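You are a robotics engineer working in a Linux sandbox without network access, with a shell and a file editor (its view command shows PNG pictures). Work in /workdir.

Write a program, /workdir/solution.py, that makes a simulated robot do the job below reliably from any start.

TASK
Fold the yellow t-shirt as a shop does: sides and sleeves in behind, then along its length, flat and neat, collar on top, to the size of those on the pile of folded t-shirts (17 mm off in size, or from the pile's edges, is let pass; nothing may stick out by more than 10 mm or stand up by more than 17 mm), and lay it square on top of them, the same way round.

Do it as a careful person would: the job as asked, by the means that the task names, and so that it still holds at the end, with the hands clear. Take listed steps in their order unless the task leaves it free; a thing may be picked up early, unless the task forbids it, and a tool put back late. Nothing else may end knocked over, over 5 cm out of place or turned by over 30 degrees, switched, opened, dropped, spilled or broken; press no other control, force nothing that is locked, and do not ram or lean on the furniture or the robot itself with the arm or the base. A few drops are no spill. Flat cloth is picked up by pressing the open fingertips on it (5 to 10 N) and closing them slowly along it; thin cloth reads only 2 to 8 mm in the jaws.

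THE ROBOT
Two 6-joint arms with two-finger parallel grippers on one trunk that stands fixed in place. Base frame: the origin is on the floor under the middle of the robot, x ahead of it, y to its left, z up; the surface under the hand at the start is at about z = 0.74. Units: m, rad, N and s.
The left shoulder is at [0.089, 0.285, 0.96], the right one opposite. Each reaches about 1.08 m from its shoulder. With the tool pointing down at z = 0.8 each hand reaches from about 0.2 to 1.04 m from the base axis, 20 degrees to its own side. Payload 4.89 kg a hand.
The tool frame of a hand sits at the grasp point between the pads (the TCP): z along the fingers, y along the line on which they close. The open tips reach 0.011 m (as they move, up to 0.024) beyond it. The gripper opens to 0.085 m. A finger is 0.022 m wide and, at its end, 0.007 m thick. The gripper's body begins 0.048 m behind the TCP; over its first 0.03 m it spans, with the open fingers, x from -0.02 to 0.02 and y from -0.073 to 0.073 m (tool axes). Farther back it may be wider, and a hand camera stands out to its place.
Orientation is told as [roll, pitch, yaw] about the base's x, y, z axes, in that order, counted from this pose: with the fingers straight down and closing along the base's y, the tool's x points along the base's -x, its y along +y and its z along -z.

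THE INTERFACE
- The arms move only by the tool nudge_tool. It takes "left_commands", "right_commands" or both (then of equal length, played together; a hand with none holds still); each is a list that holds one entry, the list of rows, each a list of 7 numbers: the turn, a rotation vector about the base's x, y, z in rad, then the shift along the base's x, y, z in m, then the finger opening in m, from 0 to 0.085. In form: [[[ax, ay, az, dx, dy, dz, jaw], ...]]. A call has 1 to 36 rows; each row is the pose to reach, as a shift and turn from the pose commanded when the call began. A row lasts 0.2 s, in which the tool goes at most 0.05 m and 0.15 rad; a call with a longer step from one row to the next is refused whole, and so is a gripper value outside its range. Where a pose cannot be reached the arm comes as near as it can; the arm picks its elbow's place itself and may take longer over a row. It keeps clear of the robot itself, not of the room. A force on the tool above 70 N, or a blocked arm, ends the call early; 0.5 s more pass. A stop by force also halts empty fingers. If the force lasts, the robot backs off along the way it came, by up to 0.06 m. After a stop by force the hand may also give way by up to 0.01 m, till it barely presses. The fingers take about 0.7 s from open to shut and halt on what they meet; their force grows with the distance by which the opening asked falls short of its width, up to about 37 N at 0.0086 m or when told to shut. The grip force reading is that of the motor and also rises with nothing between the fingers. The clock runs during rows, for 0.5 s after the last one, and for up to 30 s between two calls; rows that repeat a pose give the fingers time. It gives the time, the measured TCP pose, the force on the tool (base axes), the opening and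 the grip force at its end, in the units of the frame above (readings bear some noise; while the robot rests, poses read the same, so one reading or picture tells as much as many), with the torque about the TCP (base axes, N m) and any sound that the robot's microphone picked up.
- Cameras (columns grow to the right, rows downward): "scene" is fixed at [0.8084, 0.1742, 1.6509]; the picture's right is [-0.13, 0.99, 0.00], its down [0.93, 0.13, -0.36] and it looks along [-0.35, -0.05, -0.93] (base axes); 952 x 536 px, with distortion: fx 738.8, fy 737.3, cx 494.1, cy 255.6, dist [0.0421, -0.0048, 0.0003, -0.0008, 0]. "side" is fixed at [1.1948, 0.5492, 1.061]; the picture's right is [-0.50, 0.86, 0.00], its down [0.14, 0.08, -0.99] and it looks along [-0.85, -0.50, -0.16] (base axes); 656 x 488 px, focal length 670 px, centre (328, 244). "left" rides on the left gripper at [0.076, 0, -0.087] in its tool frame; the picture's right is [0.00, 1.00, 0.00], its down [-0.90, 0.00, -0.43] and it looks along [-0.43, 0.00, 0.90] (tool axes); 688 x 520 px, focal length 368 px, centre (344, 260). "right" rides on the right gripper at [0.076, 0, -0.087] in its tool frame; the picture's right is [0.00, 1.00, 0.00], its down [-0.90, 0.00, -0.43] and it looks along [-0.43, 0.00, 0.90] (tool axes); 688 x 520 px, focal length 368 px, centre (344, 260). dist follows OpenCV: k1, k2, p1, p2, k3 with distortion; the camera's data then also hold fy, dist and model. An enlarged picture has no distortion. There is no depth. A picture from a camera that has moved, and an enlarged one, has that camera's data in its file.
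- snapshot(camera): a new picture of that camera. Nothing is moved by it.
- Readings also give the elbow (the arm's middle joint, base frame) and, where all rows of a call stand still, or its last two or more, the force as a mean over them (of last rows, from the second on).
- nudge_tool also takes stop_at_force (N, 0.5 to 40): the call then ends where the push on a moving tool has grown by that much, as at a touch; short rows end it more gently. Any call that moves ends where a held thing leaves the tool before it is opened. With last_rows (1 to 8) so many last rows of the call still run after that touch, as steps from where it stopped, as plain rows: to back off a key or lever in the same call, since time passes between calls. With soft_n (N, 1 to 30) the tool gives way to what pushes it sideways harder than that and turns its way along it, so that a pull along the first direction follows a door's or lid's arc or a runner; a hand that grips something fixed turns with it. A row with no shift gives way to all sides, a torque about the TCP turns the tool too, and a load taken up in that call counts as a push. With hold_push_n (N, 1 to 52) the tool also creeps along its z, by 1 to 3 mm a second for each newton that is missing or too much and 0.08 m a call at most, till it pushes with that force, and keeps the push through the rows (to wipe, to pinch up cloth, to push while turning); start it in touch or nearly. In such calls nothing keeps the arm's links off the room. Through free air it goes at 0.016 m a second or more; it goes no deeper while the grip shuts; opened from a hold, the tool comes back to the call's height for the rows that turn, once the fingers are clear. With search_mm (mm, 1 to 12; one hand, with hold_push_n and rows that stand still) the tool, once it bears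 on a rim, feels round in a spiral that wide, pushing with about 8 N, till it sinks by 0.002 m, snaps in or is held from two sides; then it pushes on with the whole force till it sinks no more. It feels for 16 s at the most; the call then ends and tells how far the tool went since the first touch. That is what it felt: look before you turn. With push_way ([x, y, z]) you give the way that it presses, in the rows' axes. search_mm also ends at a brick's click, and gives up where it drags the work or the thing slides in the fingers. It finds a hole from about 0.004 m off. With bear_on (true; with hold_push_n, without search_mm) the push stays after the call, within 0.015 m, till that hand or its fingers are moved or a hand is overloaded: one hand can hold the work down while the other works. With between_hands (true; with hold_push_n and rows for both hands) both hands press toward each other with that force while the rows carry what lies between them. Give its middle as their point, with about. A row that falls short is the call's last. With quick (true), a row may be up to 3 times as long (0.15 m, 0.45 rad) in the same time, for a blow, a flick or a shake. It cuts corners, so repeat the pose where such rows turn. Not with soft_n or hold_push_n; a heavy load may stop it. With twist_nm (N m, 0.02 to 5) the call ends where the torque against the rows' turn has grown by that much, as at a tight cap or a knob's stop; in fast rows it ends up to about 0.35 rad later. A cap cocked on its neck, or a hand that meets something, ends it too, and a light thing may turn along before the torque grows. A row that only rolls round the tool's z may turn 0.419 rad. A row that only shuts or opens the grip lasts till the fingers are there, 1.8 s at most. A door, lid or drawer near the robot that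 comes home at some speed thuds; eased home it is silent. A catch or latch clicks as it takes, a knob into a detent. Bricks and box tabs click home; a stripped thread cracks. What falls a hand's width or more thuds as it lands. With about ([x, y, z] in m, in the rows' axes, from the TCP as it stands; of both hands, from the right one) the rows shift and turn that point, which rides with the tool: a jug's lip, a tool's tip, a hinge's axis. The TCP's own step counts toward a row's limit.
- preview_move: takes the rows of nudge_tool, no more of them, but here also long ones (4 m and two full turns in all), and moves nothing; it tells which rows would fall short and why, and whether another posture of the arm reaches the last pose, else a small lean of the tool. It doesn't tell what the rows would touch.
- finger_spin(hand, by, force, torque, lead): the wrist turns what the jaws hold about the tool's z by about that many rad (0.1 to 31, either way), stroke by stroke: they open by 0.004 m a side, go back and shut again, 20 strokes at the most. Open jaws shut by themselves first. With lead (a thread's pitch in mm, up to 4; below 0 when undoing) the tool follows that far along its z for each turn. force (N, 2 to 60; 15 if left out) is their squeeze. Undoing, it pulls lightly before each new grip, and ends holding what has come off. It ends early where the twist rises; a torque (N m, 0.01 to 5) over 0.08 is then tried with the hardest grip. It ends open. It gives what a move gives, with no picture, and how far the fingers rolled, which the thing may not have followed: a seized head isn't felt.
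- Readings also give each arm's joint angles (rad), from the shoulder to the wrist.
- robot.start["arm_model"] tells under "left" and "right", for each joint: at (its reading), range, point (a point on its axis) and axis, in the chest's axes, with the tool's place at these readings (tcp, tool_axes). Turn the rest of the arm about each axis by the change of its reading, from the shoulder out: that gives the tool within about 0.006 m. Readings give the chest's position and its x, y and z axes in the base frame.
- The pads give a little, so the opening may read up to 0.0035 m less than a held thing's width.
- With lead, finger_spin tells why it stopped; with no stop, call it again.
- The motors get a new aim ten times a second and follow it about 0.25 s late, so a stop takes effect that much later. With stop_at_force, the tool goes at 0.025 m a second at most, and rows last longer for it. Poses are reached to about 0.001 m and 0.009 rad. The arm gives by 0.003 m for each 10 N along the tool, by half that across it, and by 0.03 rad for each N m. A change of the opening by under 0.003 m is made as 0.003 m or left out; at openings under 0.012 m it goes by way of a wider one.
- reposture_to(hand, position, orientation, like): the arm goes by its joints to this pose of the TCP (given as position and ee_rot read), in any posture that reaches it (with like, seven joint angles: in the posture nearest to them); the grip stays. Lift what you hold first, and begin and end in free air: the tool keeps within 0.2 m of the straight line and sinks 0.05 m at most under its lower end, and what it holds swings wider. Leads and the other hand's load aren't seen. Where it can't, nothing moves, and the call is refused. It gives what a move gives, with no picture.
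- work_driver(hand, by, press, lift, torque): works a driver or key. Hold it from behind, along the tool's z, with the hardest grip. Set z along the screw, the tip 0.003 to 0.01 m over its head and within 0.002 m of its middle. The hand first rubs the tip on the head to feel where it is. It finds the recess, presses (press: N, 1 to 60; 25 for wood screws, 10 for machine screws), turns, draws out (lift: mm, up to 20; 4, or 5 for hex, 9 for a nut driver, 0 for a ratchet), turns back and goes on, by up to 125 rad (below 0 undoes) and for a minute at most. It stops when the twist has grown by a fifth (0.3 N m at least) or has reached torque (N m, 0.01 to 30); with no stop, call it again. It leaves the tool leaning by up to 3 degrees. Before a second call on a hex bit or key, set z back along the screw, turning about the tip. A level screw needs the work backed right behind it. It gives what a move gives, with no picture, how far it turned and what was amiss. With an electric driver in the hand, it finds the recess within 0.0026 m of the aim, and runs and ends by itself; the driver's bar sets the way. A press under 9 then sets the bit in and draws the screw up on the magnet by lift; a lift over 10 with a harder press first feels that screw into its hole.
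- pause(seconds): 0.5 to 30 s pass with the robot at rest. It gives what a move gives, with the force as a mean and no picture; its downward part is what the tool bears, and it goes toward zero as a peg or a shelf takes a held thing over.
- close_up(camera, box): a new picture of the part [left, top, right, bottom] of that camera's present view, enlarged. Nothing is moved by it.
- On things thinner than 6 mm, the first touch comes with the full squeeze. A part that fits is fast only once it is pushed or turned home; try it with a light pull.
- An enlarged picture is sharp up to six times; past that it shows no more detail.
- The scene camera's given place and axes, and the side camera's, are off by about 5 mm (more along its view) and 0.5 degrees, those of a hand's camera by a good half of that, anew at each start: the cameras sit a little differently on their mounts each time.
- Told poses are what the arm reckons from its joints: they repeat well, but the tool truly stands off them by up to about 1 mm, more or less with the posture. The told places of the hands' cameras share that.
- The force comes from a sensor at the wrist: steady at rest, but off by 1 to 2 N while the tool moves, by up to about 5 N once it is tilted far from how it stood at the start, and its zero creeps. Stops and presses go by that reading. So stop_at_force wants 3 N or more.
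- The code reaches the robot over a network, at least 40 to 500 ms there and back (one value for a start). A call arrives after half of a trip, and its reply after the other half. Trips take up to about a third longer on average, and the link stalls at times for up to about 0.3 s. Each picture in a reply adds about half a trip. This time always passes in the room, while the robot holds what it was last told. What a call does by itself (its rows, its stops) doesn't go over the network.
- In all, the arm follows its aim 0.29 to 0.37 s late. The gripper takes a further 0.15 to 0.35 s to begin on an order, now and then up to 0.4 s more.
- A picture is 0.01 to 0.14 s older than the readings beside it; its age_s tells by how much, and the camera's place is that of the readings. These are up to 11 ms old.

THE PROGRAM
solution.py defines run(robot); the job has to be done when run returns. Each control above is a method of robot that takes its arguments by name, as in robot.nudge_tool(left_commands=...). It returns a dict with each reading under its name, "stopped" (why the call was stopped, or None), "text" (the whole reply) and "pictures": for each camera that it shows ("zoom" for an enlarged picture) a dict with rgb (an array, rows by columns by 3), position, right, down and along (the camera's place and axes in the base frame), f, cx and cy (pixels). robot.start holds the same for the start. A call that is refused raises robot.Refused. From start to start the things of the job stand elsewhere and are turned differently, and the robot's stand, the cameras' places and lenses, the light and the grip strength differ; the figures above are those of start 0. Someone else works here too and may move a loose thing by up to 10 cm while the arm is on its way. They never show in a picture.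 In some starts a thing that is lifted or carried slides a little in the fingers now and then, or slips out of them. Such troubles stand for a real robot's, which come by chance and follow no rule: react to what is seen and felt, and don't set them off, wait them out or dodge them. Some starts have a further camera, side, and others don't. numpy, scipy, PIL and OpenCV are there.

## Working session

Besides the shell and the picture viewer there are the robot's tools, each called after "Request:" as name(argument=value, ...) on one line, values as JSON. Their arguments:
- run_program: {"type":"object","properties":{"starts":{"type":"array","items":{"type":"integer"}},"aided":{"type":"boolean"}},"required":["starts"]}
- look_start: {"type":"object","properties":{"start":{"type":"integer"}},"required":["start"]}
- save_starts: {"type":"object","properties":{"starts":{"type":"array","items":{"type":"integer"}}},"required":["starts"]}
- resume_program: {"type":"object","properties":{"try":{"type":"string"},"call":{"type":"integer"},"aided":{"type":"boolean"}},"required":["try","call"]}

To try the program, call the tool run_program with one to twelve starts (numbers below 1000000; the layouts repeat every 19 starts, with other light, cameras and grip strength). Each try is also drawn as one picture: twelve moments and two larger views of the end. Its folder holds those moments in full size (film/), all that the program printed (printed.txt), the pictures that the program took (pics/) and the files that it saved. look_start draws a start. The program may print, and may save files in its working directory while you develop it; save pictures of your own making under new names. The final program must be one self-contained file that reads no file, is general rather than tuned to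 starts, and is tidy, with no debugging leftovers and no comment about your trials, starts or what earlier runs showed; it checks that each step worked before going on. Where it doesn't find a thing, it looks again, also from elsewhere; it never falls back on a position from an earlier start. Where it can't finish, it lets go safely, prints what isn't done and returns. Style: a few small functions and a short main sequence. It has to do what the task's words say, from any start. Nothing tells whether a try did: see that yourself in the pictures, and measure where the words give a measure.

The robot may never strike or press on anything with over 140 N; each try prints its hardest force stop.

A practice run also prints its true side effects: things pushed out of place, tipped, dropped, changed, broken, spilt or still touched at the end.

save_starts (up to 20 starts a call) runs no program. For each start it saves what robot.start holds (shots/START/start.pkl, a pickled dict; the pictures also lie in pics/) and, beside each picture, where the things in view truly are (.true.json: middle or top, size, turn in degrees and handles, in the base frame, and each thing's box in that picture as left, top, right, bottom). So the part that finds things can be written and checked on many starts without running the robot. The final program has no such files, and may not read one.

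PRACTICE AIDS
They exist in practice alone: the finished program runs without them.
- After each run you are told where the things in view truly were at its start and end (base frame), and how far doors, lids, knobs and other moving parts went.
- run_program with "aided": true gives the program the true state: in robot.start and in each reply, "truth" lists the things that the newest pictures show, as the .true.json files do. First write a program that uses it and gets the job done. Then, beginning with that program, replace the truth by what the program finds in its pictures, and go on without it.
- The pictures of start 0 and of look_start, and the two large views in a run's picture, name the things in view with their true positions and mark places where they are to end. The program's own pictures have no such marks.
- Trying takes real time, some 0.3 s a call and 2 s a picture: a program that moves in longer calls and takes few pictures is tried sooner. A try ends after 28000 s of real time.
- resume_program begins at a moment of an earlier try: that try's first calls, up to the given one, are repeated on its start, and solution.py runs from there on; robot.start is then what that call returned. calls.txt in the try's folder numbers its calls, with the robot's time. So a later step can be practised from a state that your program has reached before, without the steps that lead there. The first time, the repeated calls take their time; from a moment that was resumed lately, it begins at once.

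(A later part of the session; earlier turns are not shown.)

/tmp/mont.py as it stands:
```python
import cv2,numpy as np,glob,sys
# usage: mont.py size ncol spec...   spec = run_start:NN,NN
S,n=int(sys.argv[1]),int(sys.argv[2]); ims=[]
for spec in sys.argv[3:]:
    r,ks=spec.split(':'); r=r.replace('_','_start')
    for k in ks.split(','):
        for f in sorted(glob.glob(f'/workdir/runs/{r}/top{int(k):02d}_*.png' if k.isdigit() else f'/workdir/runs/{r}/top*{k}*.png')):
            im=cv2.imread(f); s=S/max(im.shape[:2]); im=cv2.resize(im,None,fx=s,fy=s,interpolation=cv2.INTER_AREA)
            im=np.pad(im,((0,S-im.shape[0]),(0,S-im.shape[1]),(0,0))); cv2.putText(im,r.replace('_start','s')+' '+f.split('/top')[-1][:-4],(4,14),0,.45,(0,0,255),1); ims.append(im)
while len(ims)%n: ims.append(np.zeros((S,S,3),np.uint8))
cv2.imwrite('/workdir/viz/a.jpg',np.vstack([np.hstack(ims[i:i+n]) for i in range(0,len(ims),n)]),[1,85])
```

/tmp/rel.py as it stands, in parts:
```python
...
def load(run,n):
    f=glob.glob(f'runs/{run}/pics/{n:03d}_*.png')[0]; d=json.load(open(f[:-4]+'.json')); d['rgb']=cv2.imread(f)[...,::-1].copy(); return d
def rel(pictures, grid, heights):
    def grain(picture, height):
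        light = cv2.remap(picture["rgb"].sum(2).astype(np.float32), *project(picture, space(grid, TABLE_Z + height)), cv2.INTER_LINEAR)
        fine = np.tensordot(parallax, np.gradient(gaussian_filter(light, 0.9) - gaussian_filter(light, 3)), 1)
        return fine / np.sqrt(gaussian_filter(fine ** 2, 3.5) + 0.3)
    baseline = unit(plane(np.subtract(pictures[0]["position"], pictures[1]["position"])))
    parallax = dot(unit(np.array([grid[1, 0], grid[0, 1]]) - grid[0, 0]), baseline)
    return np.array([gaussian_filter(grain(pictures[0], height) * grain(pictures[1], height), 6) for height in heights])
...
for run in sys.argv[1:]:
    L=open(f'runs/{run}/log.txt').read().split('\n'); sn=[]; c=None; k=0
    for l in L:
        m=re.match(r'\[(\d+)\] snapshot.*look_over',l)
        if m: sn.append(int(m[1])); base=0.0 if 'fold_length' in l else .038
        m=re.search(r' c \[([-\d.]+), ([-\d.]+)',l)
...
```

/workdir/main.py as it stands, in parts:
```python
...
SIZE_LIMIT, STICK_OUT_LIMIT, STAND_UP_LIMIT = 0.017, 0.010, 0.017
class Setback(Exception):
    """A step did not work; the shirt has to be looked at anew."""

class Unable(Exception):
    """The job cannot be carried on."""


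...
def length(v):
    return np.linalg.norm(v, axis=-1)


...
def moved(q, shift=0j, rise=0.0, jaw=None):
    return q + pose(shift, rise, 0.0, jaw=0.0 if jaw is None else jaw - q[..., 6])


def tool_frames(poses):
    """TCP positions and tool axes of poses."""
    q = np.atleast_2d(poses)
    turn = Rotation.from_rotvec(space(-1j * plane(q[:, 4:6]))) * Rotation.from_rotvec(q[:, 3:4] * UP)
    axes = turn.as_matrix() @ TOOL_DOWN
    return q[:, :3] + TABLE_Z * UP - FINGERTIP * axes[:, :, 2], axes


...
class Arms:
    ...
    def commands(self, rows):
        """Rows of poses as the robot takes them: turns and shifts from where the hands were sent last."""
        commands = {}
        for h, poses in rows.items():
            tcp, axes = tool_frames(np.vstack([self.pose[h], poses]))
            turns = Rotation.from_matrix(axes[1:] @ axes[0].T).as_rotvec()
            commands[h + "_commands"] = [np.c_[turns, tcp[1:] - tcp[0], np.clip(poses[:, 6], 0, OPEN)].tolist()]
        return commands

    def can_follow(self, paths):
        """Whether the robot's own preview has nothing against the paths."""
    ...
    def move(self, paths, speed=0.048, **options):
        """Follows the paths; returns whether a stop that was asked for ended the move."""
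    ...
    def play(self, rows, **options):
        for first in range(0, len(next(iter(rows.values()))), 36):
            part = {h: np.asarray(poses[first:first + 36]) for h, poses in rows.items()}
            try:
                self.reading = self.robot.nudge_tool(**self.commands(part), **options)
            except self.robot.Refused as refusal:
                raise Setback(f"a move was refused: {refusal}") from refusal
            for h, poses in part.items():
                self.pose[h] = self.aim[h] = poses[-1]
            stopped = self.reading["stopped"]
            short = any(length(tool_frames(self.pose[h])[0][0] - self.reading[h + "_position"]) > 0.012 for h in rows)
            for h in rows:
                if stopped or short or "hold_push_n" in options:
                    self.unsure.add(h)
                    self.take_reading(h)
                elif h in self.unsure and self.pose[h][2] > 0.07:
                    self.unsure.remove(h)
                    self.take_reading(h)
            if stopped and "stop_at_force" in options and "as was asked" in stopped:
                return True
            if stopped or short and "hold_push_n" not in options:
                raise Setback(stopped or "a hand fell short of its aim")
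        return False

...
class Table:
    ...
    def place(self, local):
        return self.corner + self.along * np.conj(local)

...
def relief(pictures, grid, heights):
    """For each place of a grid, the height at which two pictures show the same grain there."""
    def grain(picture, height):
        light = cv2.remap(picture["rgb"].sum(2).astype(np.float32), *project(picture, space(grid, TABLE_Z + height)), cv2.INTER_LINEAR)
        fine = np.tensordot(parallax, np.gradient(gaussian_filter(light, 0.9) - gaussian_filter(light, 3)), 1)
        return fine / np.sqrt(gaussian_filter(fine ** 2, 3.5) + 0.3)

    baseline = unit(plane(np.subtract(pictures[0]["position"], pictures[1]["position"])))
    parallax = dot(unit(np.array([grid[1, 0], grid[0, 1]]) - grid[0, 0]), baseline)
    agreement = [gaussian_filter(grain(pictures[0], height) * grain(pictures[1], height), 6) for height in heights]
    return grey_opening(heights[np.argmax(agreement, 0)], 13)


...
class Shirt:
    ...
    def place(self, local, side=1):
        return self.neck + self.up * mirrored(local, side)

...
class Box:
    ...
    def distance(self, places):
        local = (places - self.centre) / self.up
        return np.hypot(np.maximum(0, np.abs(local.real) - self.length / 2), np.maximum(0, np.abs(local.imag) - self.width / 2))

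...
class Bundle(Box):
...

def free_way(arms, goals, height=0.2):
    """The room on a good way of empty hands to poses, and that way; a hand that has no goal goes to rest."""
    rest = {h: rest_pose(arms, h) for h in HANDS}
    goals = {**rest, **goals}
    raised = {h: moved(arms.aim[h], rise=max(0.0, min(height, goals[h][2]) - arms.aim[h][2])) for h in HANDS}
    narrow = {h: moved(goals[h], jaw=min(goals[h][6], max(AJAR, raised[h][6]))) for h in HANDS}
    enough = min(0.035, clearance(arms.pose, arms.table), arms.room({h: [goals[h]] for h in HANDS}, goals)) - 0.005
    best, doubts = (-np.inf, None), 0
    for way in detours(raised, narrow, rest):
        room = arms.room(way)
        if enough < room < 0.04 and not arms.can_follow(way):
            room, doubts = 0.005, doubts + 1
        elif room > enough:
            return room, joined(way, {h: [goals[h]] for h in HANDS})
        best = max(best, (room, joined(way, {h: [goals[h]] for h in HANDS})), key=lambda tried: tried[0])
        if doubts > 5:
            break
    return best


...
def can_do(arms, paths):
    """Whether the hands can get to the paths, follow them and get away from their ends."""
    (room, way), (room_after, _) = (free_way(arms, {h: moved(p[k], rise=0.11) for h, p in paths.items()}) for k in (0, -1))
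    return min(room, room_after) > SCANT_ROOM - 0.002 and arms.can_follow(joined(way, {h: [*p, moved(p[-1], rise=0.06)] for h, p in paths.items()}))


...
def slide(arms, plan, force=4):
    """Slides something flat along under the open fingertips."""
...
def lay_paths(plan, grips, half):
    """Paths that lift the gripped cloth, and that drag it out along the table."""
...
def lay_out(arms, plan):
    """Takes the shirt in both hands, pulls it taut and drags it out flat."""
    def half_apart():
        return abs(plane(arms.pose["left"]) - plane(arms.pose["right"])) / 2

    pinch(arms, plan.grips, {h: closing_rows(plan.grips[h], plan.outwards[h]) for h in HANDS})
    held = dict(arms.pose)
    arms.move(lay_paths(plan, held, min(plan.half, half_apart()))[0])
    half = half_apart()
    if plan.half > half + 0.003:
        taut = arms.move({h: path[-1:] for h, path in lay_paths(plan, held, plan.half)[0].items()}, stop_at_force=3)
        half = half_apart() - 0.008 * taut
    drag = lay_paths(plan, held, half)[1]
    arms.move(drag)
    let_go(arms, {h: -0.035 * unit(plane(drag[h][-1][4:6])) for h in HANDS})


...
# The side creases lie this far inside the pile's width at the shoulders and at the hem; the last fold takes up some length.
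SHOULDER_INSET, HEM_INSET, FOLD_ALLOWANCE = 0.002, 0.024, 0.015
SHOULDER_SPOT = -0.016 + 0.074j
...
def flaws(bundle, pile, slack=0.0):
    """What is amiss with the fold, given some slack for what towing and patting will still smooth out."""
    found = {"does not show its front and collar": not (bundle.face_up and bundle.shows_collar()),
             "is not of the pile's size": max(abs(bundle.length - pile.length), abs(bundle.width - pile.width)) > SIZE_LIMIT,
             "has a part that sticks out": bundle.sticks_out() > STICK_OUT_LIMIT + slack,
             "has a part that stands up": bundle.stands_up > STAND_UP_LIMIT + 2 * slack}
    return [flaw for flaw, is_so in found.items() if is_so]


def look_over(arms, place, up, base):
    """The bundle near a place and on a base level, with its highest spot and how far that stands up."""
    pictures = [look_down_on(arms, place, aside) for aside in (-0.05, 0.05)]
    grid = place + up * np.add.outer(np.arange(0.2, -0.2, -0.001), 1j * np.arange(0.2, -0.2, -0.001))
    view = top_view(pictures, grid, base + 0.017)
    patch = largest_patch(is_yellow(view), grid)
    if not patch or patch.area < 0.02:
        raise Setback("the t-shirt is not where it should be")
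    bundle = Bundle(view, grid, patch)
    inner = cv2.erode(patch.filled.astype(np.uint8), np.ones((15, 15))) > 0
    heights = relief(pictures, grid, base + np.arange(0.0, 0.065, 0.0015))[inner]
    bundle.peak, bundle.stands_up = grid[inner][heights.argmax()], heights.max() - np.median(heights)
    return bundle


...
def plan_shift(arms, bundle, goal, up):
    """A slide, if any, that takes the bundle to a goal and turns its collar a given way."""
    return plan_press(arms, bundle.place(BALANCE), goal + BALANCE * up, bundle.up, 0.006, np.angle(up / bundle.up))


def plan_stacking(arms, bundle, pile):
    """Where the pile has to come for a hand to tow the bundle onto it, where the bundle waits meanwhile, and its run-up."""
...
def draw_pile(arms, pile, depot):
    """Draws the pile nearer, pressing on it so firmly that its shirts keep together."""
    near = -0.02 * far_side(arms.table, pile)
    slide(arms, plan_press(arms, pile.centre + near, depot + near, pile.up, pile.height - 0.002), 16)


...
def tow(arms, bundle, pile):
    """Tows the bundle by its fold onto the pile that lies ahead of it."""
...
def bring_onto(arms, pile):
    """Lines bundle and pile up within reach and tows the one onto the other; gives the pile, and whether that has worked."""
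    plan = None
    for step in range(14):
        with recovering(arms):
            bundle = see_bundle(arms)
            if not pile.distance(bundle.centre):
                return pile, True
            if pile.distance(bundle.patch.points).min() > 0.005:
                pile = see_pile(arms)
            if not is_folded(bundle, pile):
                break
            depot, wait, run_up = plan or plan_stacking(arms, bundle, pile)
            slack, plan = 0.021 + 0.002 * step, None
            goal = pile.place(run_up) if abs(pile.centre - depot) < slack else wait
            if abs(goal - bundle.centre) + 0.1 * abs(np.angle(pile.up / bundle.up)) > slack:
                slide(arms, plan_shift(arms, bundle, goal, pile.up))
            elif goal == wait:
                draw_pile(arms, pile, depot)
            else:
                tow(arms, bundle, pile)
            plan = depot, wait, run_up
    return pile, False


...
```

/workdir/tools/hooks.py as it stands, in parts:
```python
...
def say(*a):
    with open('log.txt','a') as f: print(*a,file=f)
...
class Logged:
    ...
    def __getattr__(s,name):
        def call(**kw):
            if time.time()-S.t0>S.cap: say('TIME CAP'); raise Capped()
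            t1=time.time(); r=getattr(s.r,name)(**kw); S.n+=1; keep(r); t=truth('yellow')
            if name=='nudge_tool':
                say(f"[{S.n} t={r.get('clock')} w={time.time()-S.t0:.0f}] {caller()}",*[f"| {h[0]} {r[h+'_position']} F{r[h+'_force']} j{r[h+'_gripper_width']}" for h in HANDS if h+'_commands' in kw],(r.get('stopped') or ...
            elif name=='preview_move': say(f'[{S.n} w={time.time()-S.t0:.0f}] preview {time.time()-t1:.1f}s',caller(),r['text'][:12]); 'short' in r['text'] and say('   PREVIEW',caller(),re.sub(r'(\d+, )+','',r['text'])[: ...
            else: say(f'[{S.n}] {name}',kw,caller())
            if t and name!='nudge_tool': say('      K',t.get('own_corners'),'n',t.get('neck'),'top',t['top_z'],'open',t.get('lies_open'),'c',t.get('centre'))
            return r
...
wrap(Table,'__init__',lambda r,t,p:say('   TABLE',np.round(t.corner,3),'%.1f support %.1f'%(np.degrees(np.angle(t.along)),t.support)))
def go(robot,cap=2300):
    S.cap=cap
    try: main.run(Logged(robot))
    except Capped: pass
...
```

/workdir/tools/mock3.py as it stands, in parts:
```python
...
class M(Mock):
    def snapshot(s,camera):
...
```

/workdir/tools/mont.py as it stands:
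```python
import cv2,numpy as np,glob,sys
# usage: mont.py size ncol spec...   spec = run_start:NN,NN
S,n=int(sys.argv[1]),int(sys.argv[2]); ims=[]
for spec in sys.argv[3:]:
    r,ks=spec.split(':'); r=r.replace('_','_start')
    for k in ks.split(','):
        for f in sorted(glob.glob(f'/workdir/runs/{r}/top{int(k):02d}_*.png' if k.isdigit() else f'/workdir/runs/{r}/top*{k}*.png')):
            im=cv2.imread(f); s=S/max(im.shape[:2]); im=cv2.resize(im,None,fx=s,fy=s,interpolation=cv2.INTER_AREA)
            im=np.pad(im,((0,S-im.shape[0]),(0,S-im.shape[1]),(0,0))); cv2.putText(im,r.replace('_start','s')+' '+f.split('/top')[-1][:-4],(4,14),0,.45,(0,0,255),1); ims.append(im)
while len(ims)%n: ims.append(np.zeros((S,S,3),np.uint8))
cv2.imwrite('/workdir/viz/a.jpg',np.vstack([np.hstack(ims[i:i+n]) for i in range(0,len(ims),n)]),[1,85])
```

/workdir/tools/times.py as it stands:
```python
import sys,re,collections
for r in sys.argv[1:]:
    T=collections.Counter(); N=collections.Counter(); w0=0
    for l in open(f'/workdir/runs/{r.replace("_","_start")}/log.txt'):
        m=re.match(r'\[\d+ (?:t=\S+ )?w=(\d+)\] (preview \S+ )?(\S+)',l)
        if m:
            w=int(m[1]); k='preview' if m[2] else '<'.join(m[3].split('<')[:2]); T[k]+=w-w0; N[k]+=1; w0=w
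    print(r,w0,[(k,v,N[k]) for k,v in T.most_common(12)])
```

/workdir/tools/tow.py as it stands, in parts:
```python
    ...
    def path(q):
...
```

View /workdir/viz/a.jpg

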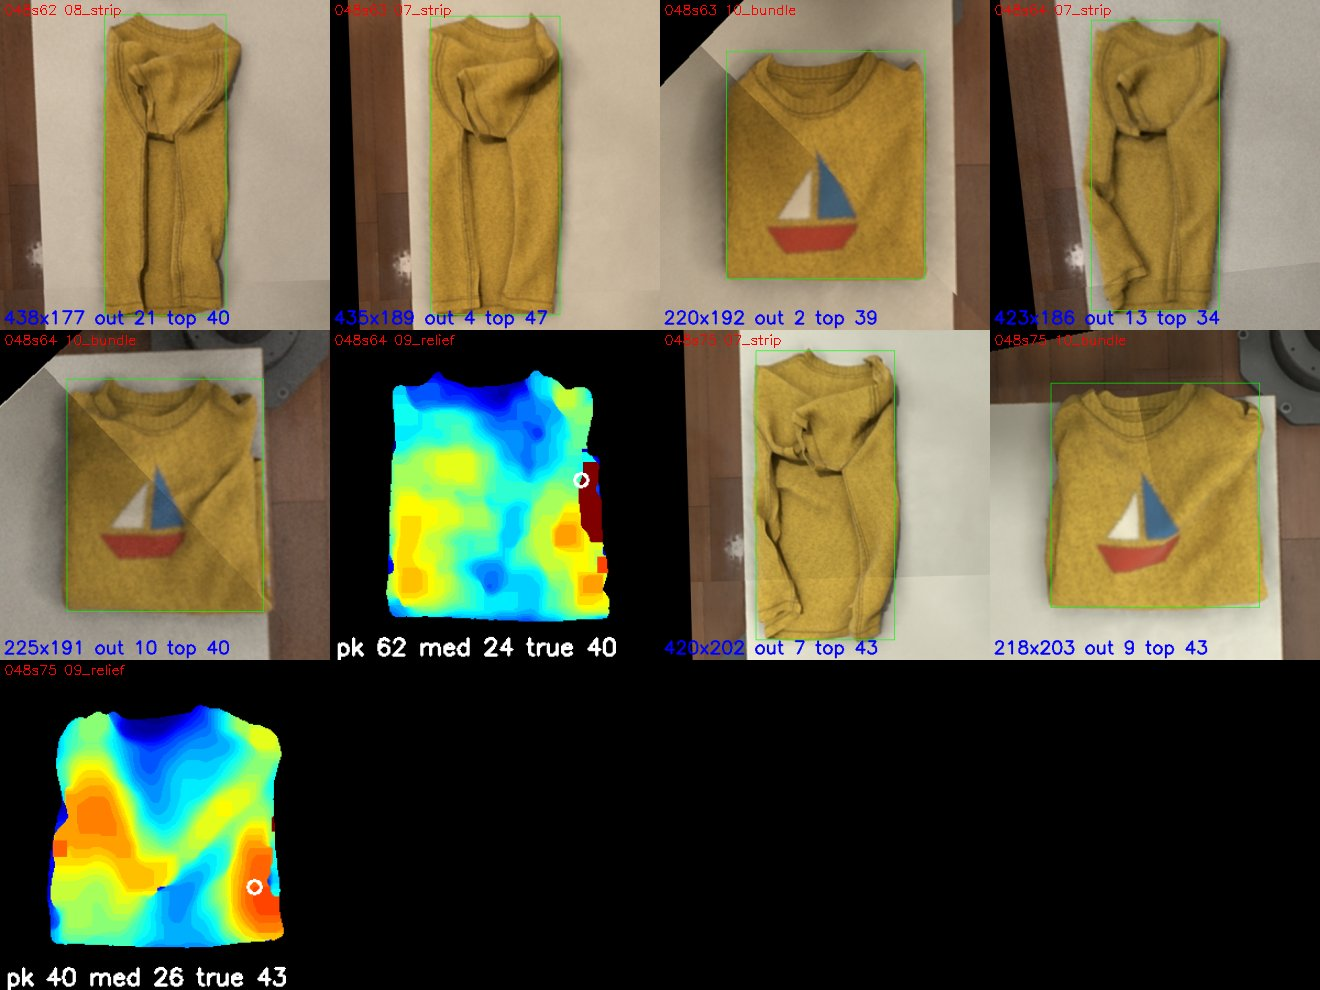

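```bash
cd /workdir; python3 - <<'E'
s=open('/tmp/rel.py').read()
s=s.replace("f=glob.glob(f'runs/{run}/pics/{n:03d}_*.png')[0];","f=sorted(g for g in glob.glob(f'runs/{run}/pics/*.png') if '/000_' not in g and 'zoom' not in g)[n];")
s=s.replace("sn=[]; c=None; k=0","sn=[]; c=None; k=0; cnt=-1")
s=s.replace("        m=re.match(r'\\[(\\d+)\\] snapshot.*look_over',l)","        cnt+='] snapshot' in l\n        m=re.match(r'\\[(\\d+)\\] snapshot.*look_over',l)")
s=s.replace("sn.append(int(m[1]))","sn.append(cnt)")
open('/tmp/rel.py','w').write(s)
E
ls runs/048_start64/pics | head -12 | tr '\n' ' '; python3 /tmp/rel.py 048_start64 044_start2 045_start62 048_start75 044_start7 2>&1 | tail -12
```

```text
000_left.json 000_left.png 000_right.json 000_right.png 000_scene.json 000_scene.png 000_side.json 000_side.png 002_right.json 002_right.png 005_right.json 005_right.png 048_start64 RELIEF peak 62 at (13-78j) med 24 true 40 medQ 0.50 Q at peak 0.48 [62, 62, 62, 62]
044_start2 RELIEF peak 50 at (-54+83j) med 26 true 52 medQ 0.61 Q at peak 0.58 [50, 50, 50, 50]
045_start62 RELIEF peak 48 at (-66+49j) med 30 true 55 medQ 0.62 Q at peak 0.66 [48, 48, 48, 48]
045_start62 RELIEF peak 45 at (46+68j) med 22 true 41 medQ 0.59 Q at peak 0.43 [40, 40, 40, 39]
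048_start75 RELIEF peak 40 at (-56-82j) med 26 true 43 medQ 0.73 Q at peak 0.59 [40, 40, 39, 39]
044_start7 RELIEF peak 44 at (-28+78j) med 24 true 48 medQ 0.57 Q at peak 0.50 [44, 42, 42, 42]
044_start7 RELIEF peak 46 at (-29+76j) med 22 true 50 medQ 0.55 Q at peak 0.17 [49, 49, 49, 49]
```

View /workdir/viz/a.jpg

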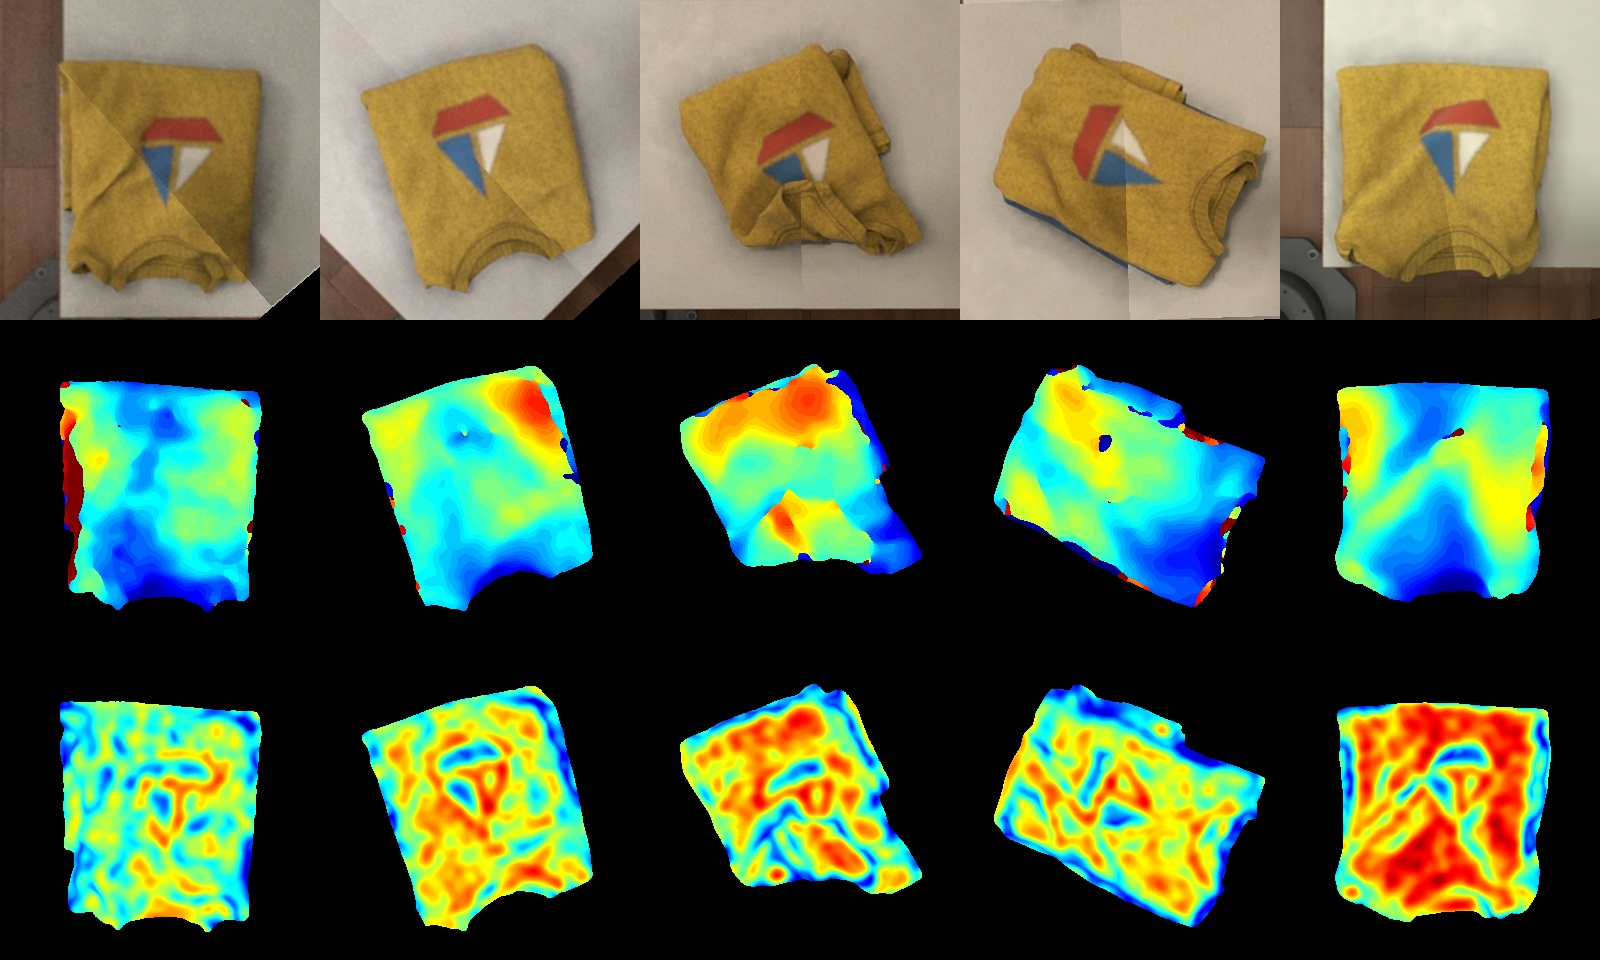

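```bash
cd /workdir; for r in runs/04[3-8]_*; do [ -f $r/log.txt ] && a=$(grep "BOX bundle" $r/log.txt | head -1 | cut -c15-36) && b=$(grep "BOX onpile" $r/log.txt | head -1 | cut -c15-36) && c=$(grep "BOX onpile" $r/log.txt | tail -1 | cut -c15-36) && s=$(grep "BOX strip" $r/log.txt | head -1 | cut -c14-35) && [ -n "$a" ] && echo "${r#runs/} | $s | $a | $b | $c"; done
```

```text
044_start1 | 0.427 x 0.180 extent [ | 0.217 x 0.188 extent [ | 0.222 x 0.189 extent [ | 0.222 x 0.191 extent [
044_start10 | 0.425 x 0.181 extent [ | 0.222 x 0.184 extent [ | 0.227 x 0.181 extent [ | 0.228 x 0.184 extent [
044_start12 | 0.432 x 0.182 extent [ | 0.217 x 0.192 extent [ | 0.220 x 0.191 extent [ | 0.221 x 0.191 extent [
044_start2 | 0.430 x 0.181 extent [ | 0.220 x 0.186 extent [ |  | 
044_start7 | 0.425 x 0.183 extent [ | 0.235 x 0.188 extent [ | 0.236 x 0.192 extent [ | 0.235 x 0.190 extent [
045_start57 | 0.434 x 0.184 extent [ | 0.222 x 0.187 extent [ | 0.226 x 0.184 extent [ | 0.229 x 0.185 extent [
045_start60 | 0.431 x 0.185 extent [ | 0.214 x 0.183 extent [ | 0.221 x 0.181 extent [ | 0.226 x 0.184 extent [
045_start61 | 0.410 x 0.175 extent [ | 0.222 x 0.179 extent [ | 0.226 x 0.178 extent [ | 0.227 x 0.182 extent [
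045_start62 | 0.424 x 0.161 extent [ | 0.226 x 0.178 extent [ | 0.244 x 0.172 extent [ | 0.243 x 0.177 extent [
048_start62 | 0.438 x 0.177 out 21 e | 0.213 x 0.192 out 4 ex |  | 
048_start63 | 0.435 x 0.189 out 4 ex | 0.220 x 0.192 out 2 ex |  | 
048_start64 | 0.423 x 0.186 out 13 e | 0.225 x 0.191 out 10 e |  | 
048_start75 | 0.420 x 0.202 out 7 ex | 0.218 x 0.203 out 9 ex |  | 
```

```bash
cd /workdir; for s in 62 63 64 65 66 75; do echo $s $(grep -c "] preview" runs/048_start$s/log.txt) $(grep -c PREVIEW runs/048_start$s/log.txt); done; python3 tools/times.py 048_63; grep -h PREVIEW runs/048_*/log.txt | sed 's/[0-9.]\+ \(m\|rad\)//g' | cut -c12-125 | sed 's/rows\? [0-9 and]*//' | sort | uniq -c | sort -rn | head -20
```

```text
62 80 57
63 55 0
64 29 12
65 80 58
66 218 108
75 31 6
048_63 2339 [('slide<bring_onto', 447, 3), ('lay_out<spread', 338, 9), ('travel<survey', 187, 38), ('pinch<lay_out', 170, 6), ('preview', 160, 55), ('press<slide', 148, 5), ('lift_off<slide', 142, 5), ('pinch<fold', 129, 6), ('travel<look_down_on', 126, 29), ('let_go<lay_out', 99, 6), ('pinch<tow', 99, 2), ('fold<fold_side', 88, 2)]
     36 can_follow<can_do<plan_lay left hand would fall short: (row 14: joint 6 at its end (1 is at the shoulder); 
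     24 can_follow<can_do<plan_lay left hand would fall short: (row 15: joint 6 at its end (1 is at the shoulder); 
     15 can_follow<free_way<can_do left hand would fall short: (row 28: the arm would meet the other arm; short by 
     15 can_follow<free_way<can_do left hand would fall short: (row 21: the arm would meet the other arm; short by 
     12 can_follow<free_way<can_do left hand would fall short: (row 25: the arm would meet the other arm; short by 
     10 can_follow<can_do<plan_lay left hand would fall short: (row 24: joint 6 at its end (1 is at the shoulder); 
      9 can_follow<free_way<can_do left hand would fall short: (row 23: the arm would meet the other arm; short by 
      7 can_follow<free_way<can_do right hand would fall short: (row 30: the arm would meet the other arm; short by
      7 can_follow<free_way<can_do left hand would fall short: (row 28: joint 6 at its end (1 is at the shoulder); 
      6 can_follow<free_way<can_do left hand would fall short: (row 33: the arm would meet the other arm; short by 
      6 can_follow<free_way<can_do left hand would fall short: (row 26: the arm would meet the other arm; short by 
      5 can_follow<free_way<can_do right hand would fall short: (row 29: the arm would meet the other arm; short by
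      5 can_follow<free_way<can_do left hand would fall short: (row 32: the arm would meet the other arm; short by 
      5 can_follow<free_way<can_do left hand would fall short: (row 27: the arm would meet the other arm; short by 
      5 can_follow<can_do<plan_lay left hand would fall short: (row 23: joint 6 at its end (1 is at the shoulder); 
      5 can_follow<can_do<plan_lay left hand would fall short: (row 17: joint 6 at its end (1 is at the shoulder); 
      4 can_follow<free_way<can_do left hand would fall short: (row 30: joint 6 at its end (1 is at the shoulder); 
      4 can_follow<free_way<can_do left hand would fall short: (row 30: joint 3 at its end (1 is at the shoulder); 
      4 can_follow<free_way<can_do left hand would fall short: (row 24: joint 6 at its end (1 is at the shoulder); 
      4 can_follow<free_way<can_do left hand would fall short: (row 22: the arm would meet the other arm; short by 
```

```bash
cd /workdir; python3 - <<'E'
s=open('main.py').read()
def rep(a,b):
    global s
    assert s.count(a)==1,(s.count(a),a)
    s=s.replace(a,b)
rep('''def tool_frames(poses):''','''def unwrapped(turns):
    """Rotation vectors that run on without a jump where they pass half a turn."""
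    for k in range(1, len(turns)):
        beyond = turns[k] * (1 - 2 * np.pi / (length(turns[k]) + 1e-9))
        turns[k] = min(turns[k], beyond, key=lambda turn: length(turn - turns[k - 1]))
    return turns


def tool_frames(poses):''')
rep("turns = Rotation.from_matrix(axes[1:] @ axes[0].T).as_rotvec()","turns = unwrapped(Rotation.from_matrix(axes[1:] @ axes[0].T).as_rotvec())")
rep("def free_way(arms, goals, height=0.2):","def free_way(arms, goals, height=0.2, preview=True):")
rep("if enough < room < 0.04 and not arms.can_follow(way):","if preview and enough < room < 0.04 and not arms.can_follow(way):")
rep("(free_way(arms, {h: moved(p[k], rise=0.11) for h, p in paths.items()}) for k in (0, -1))","(free_way(arms, {h: moved(p[k], rise=0.11) for h, p in paths.items()}, preview=k == 0) for k in (0, -1))")
rep('''    arms.move(lay_paths(plan, held, min(plan.half, half_apart()))[0])
    half = half_apart()
    if plan.half > half + 0.003:
        taut = arms.move({h: path[-1:] for h, path in lay_paths(plan, held, plan.half)[0].items()}, stop_at_force=3)
        half = half_apart() - 0.008 * taut
    drag = lay_paths(plan, held, half)[1]
    arms.move(drag)
''','''    taut = hindered = False
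    try:
        arms.move(lay_paths(plan, held, min(plan.half, half_apart()))[0])
        if plan.half > half_apart() + 0.003:
            taut = arms.move({h: path[-1:] for h, path in lay_paths(plan, held, plan.half)[0].items()}, stop_at_force=3)
    except FallingShort:
        hindered = True
    drag = lay_paths(plan, held, min(plan.half, half_apart() - 0.008 * taut))[1]
    arms.move({h: path[hindered:] for h, path in drag.items()})
''')
rep('''class Unable(Exception):''','''class FallingShort(Setback):
    """A hand did not get to where it was sent."""


class Unable(Exception):''')
rep('''            if stopped or short and "hold_push_n" not in options:
                raise Setback(stopped or "a hand fell short of its aim")
''','''            if stopped:
                raise Setback(stopped)
            if short and "hold_push_n" not in options:
                raise FallingShort("a hand fell short of its aim")
''')
rep('''    return grey_opening(heights[np.argmax(agreement, 0)], 13)''','''    best = np.argmax(agreement, 0)
    return grey_opening(heights[best * (best < len(heights) - 5)], 13)''')
rep("np.ones((15, 15))) > 0","np.ones((21, 21))) > 0")
rep("0.002, 0.024, 0.015","0.002, 0.024, 0.018")
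rep("max(abs(bundle.length - pile.length), abs(bundle.width - pile.width)) > SIZE_LIMIT","max(abs(bundle.length + slack - pile.length), abs(bundle.width - pile.width)) > SIZE_LIMIT")
rep('''            depot, wait, run_up = plan or plan_stacking(arms, bundle, pile)
            slack, plan = 0.021 + 0.002 * step, None
            goal = pile.place(run_up) if abs(pile.centre - depot) < slack else wait
            if abs(goal - bundle.centre) + 0.1 * abs(np.angle(pile.up / bundle.up)) > slack:
                slide(arms, plan_shift(arms, bundle, goal, pile.up))
            elif goal == wait:
                draw_pile(arms, pile, depot)
            else:
                tow(arms, bundle, pile)
            plan = depot, wait, run_up
''','''            if not plan or abs(np.angle(pile.up / plan[0])) > 0.2:
                plan = pile.up, *plan_stacking(arms, bundle, pile)
            (up, depot, wait, run_up), plan = plan, None
            slack, start = 0.021 + 0.002 * step, pile.place(run_up)
            drawn = abs(pile.centre - depot) < slack
            free = abs(bundle.centre - wait) < 2 * slack or pile.distance(np.linspace(bundle.centre, start)).min() > 0.135
            goal = start if drawn and free else wait
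            if abs(goal - bundle.centre) + 0.1 * abs(np.angle(pile.up / bundle.up)) > slack:
                slide(arms, plan_shift(arms, bundle, goal, pile.up))
            elif drawn:
                tow(arms, bundle, pile)
            else:
                draw_pile(arms, pile, depot)
            plan = up, depot, wait, run_up
''')
open('main.py','w').write(s)
h=open('tools/hooks.py').read()
h=h.replace("np.ones((15, 15))","np.ones((21, 21))")
h=h.replace("(r.get('stopped') or '')[:110])\n","(r.get('stopped') or '')[:110]); 'short' in r['text'] and say('   SHORT',re.sub(r'(\\d+, )+','',r['text'][max(0,r['text'].find('short')-60):][:260]).replace('\\n',' '))\n")
open('tools/hooks.py','w').write(h)
E
python3 tools/mont.py 380 5 048_64:shirt 048_75:shirt 2>&1 | tail -2
```

```text
(no output)
```

View /workdir/viz/a.jpg

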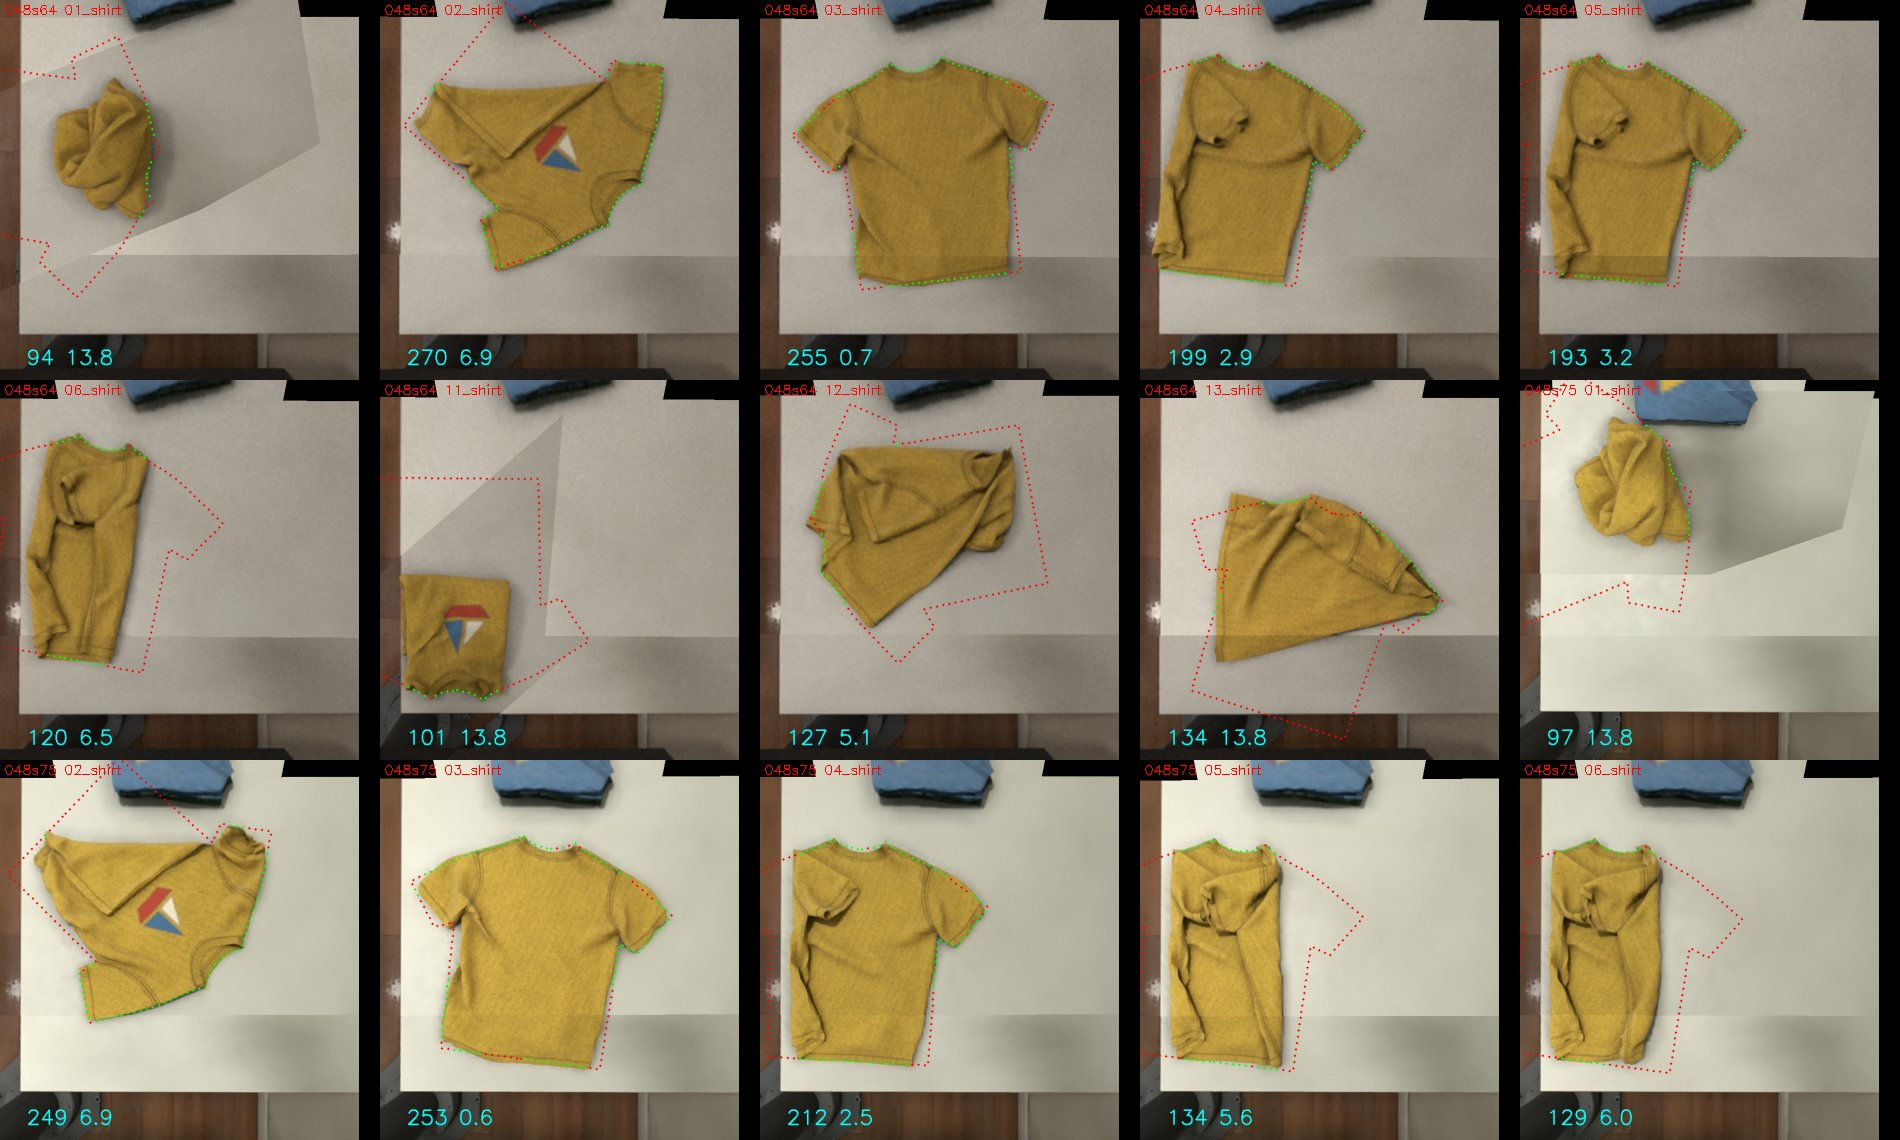

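```bash
cd /workdir; (timeout 400 python3 tools/mock3.py 6 2>&1 | tail -12 | cut -c1-160) ; sed -i 's/def go(robot,cap=2300)/def go(robot,cap=2900)/' tools/hooks.py; cat solution.py; cp main.py tools/main_v47.py
```

```text
  1    BOX lined 0.233 x 0.179 out 7 extent [-0.117 -0.095  0.095] top 0.813 local (0.493+0.51j)
  1    PILE (0.958-0.187j) local (0.728+0.237j) yaw -171.7 size 0.232 0.193 h 0.034
  1    SLIDE [0.49+0.5j  0.76+0.49j] -0.0 4 {'right': 'lean 0.12'}
  1    BOX lined 0.233 x 0.178 out 6 extent [-0.117 -0.094  0.095] top 0.813 local (0.762+0.502j)
  1    PILE (0.959-0.187j) local (0.729+0.237j) yaw -171.7 size 0.233 0.194 h 0.032
  1    TOW from (268-6j) turn -0.0
  1    PINCH {'right': ((0.744+0.393j), 'lean 0.20')}
  1    BOX lined 0.263 x 0.201 out 8 extent [-0.132 -0.107  0.107] top 0.813 local (0.75+0.234j)
  1    RELIEF peak -41 at (103+48j) med -41 true 32
  1    BOX onpile 0.240 x 0.183 out 8 extent [-0.121 -0.097  0.097] top 0.813 local (0.734+0.239j)
  1    RESULT off (2.8+4.7j) turn 0.0 misfit 10 square True up 0 []
  1    STACKED []
import sys; sys.path.insert(0,'/workdir/tools')
from hooks import *
def run(robot): go(robot)
```

Request:
run_program(starts=[81,82,83,84,85,94], aided=true)

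```text
start 81: the program ran to its end; ended at 967 s after 423 calls; force stops 0; side effects: boat tee is still touched; picture: runs/049_start81/film.png
truly, at the start (base frame, m): yellow t-shirt middle [0.642, -0.463, 0.766], its own corners (two of the hem, then the upper outer ends) [[0.634, -0.479, 0.741], [0.695, -0.452, 0.741], [0.733, -0.434, 0.745], [0.562, -0.521, 0.741]], the middle of its top edge [0.757, -0.474, 0.741], 24% lying open
truly, at the end (base frame, m): yellow t-shirt middle [0.547, -0.391, 0.748], its own corners (two of the hem, then the upper outer ends) [[0.309, -0.428, 0.75], [0.344, -0.355, 0.759], [0.636, -0.355, 0.745], [0.613, -0.395, 0.758]], the middle of its top edge [0.732, -0.42, 0.742], 54% lying open

start 82: the program ran to its end; ended at 413 s after 234 calls; force stops 0; side effects: none; picture: runs/049_start82/film.png
truly, at the start (base frame, m): yellow t-shirt middle [0.577, -0.101, 0.766], its own corners (two of the hem, then the upper outer ends) [[0.577, -0.12, 0.741], [0.62, -0.069, 0.741], [0.646, -0.036, 0.745], [0.531, -0.189, 0.741]], the middle of its top edge [0.685, -0.062, 0.741], 24% lying open
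truly, at the end (base frame, m): yellow t-shirt middle [0.954, -0.175, 0.793], its own corners (two of the hem, then the upper outer ends) [[0.986, -0.251, 0.796], [0.903, -0.238, 0.789], [0.963, -0.231, 0.787], [0.966, -0.129, 0.795]], the middle of its top edge [0.968, -0.283, 0.796], 28% lying open

start 83: the program ran to its end; ended at 451 s after 236 calls; force stops 0; side effects: none; picture: runs/049_start83/film.png
truly, at the start (base frame, m): yellow t-shirt middle [0.575, -0.216, 0.766], its own corners (two of the hem, then the upper outer ends) [[0.563, -0.231, 0.741], [0.629, -0.218, 0.741], [0.67, -0.21, 0.745], [0.484, -0.254, 0.741]], the middle of its top edge [0.684, -0.255, 0.741], 24% lying open
truly, at the end (base frame, m): yellow t-shirt middle [0.927, -0.327, 0.794], its own corners (two of the hem, then the upper outer ends) [[0.949, -0.391, 0.789], [0.928, -0.395, 0.789], [0.988, -0.349, 0.807], [0.942, -0.337, 0.789]], the middle of its top edge [0.956, -0.428, 0.79], 28% lying open

start 84: the program ran to its end; ended at 153 s after 94 calls; force stops 0; side effects: none; picture: runs/049_start84/film.png
truly, at the start (base frame, m): yellow t-shirt middle [0.655, -0.515, 0.766], its own corners (two of the hem, then the upper outer ends) [[0.657, -0.534, 0.741], [0.695, -0.479, 0.741], [0.719, -0.444, 0.745], [0.616, -0.606, 0.741]], the middle of its top edge [0.76, -0.467, 0.741], 24% lying open
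truly, at the end (base frame, m): yellow t-shirt middle [0.579, -0.502, 0.746], its own corners (two of the hem, then the upper outer ends) [[0.354, -0.617, 0.754], [0.412, -0.338, 0.742], [0.693, -0.291, 0.746], [0.62, -0.718, 0.752]], the middle of its top edge [0.723, -0.516, 0.744], 86% lying open

start 85: the program ran to its end; ended at 540 s after 308 calls; force stops 0; side effects: none; picture: runs/049_start85/film.png
truly, at the start (base frame, m): yellow t-shirt middle [0.603, -0.528, 0.766], its own corners (two of the hem, then the upper outer ends) [[0.591, -0.543, 0.741], [0.657, -0.53, 0.741], [0.698, -0.522, 0.745], [0.512, -0.566, 0.741]], the middle of its top edge [0.712, -0.567, 0.741], 24% lying open
truly, at the end (base frame, m): yellow t-shirt middle [0.925, -0.436, 0.793], its own corners (two of the hem, then the upper outer ends) [[1.017, -0.515, 0.791], [0.92, -0.52, 0.79], [0.917, -0.46, 0.801], [0.893, -0.389, 0.792]], the middle of its top edge [0.975, -0.526, 0.789], 29% lying open

start 94: the program ran to its end; ended at 362 s after 180 calls; force stops 0; side effects: none; picture: runs/049_start94/film.png
truly, at the start (base frame, m): yellow t-shirt middle [0.704, -0.427, 0.766], its own corners (two of the hem, then the upper outer ends) [[0.698, -0.445, 0.741], [0.755, -0.409, 0.741], [0.79, -0.385, 0.745], [0.633, -0.496, 0.741]], the middle of its top edge [0.819, -0.422, 0.741], 24% lying open
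truly, at the end (base frame, m): yellow t-shirt middle [0.918, -0.523, 0.794], its own corners (two of the hem, then the upper outer ends) [[0.958, -0.604, 0.8], [0.898, -0.609, 0.789], [0.934, -0.527, 0.799], [0.906, -0.5, 0.789]], the middle of its top edge [0.938, -0.631, 0.786], 27% lying open
```

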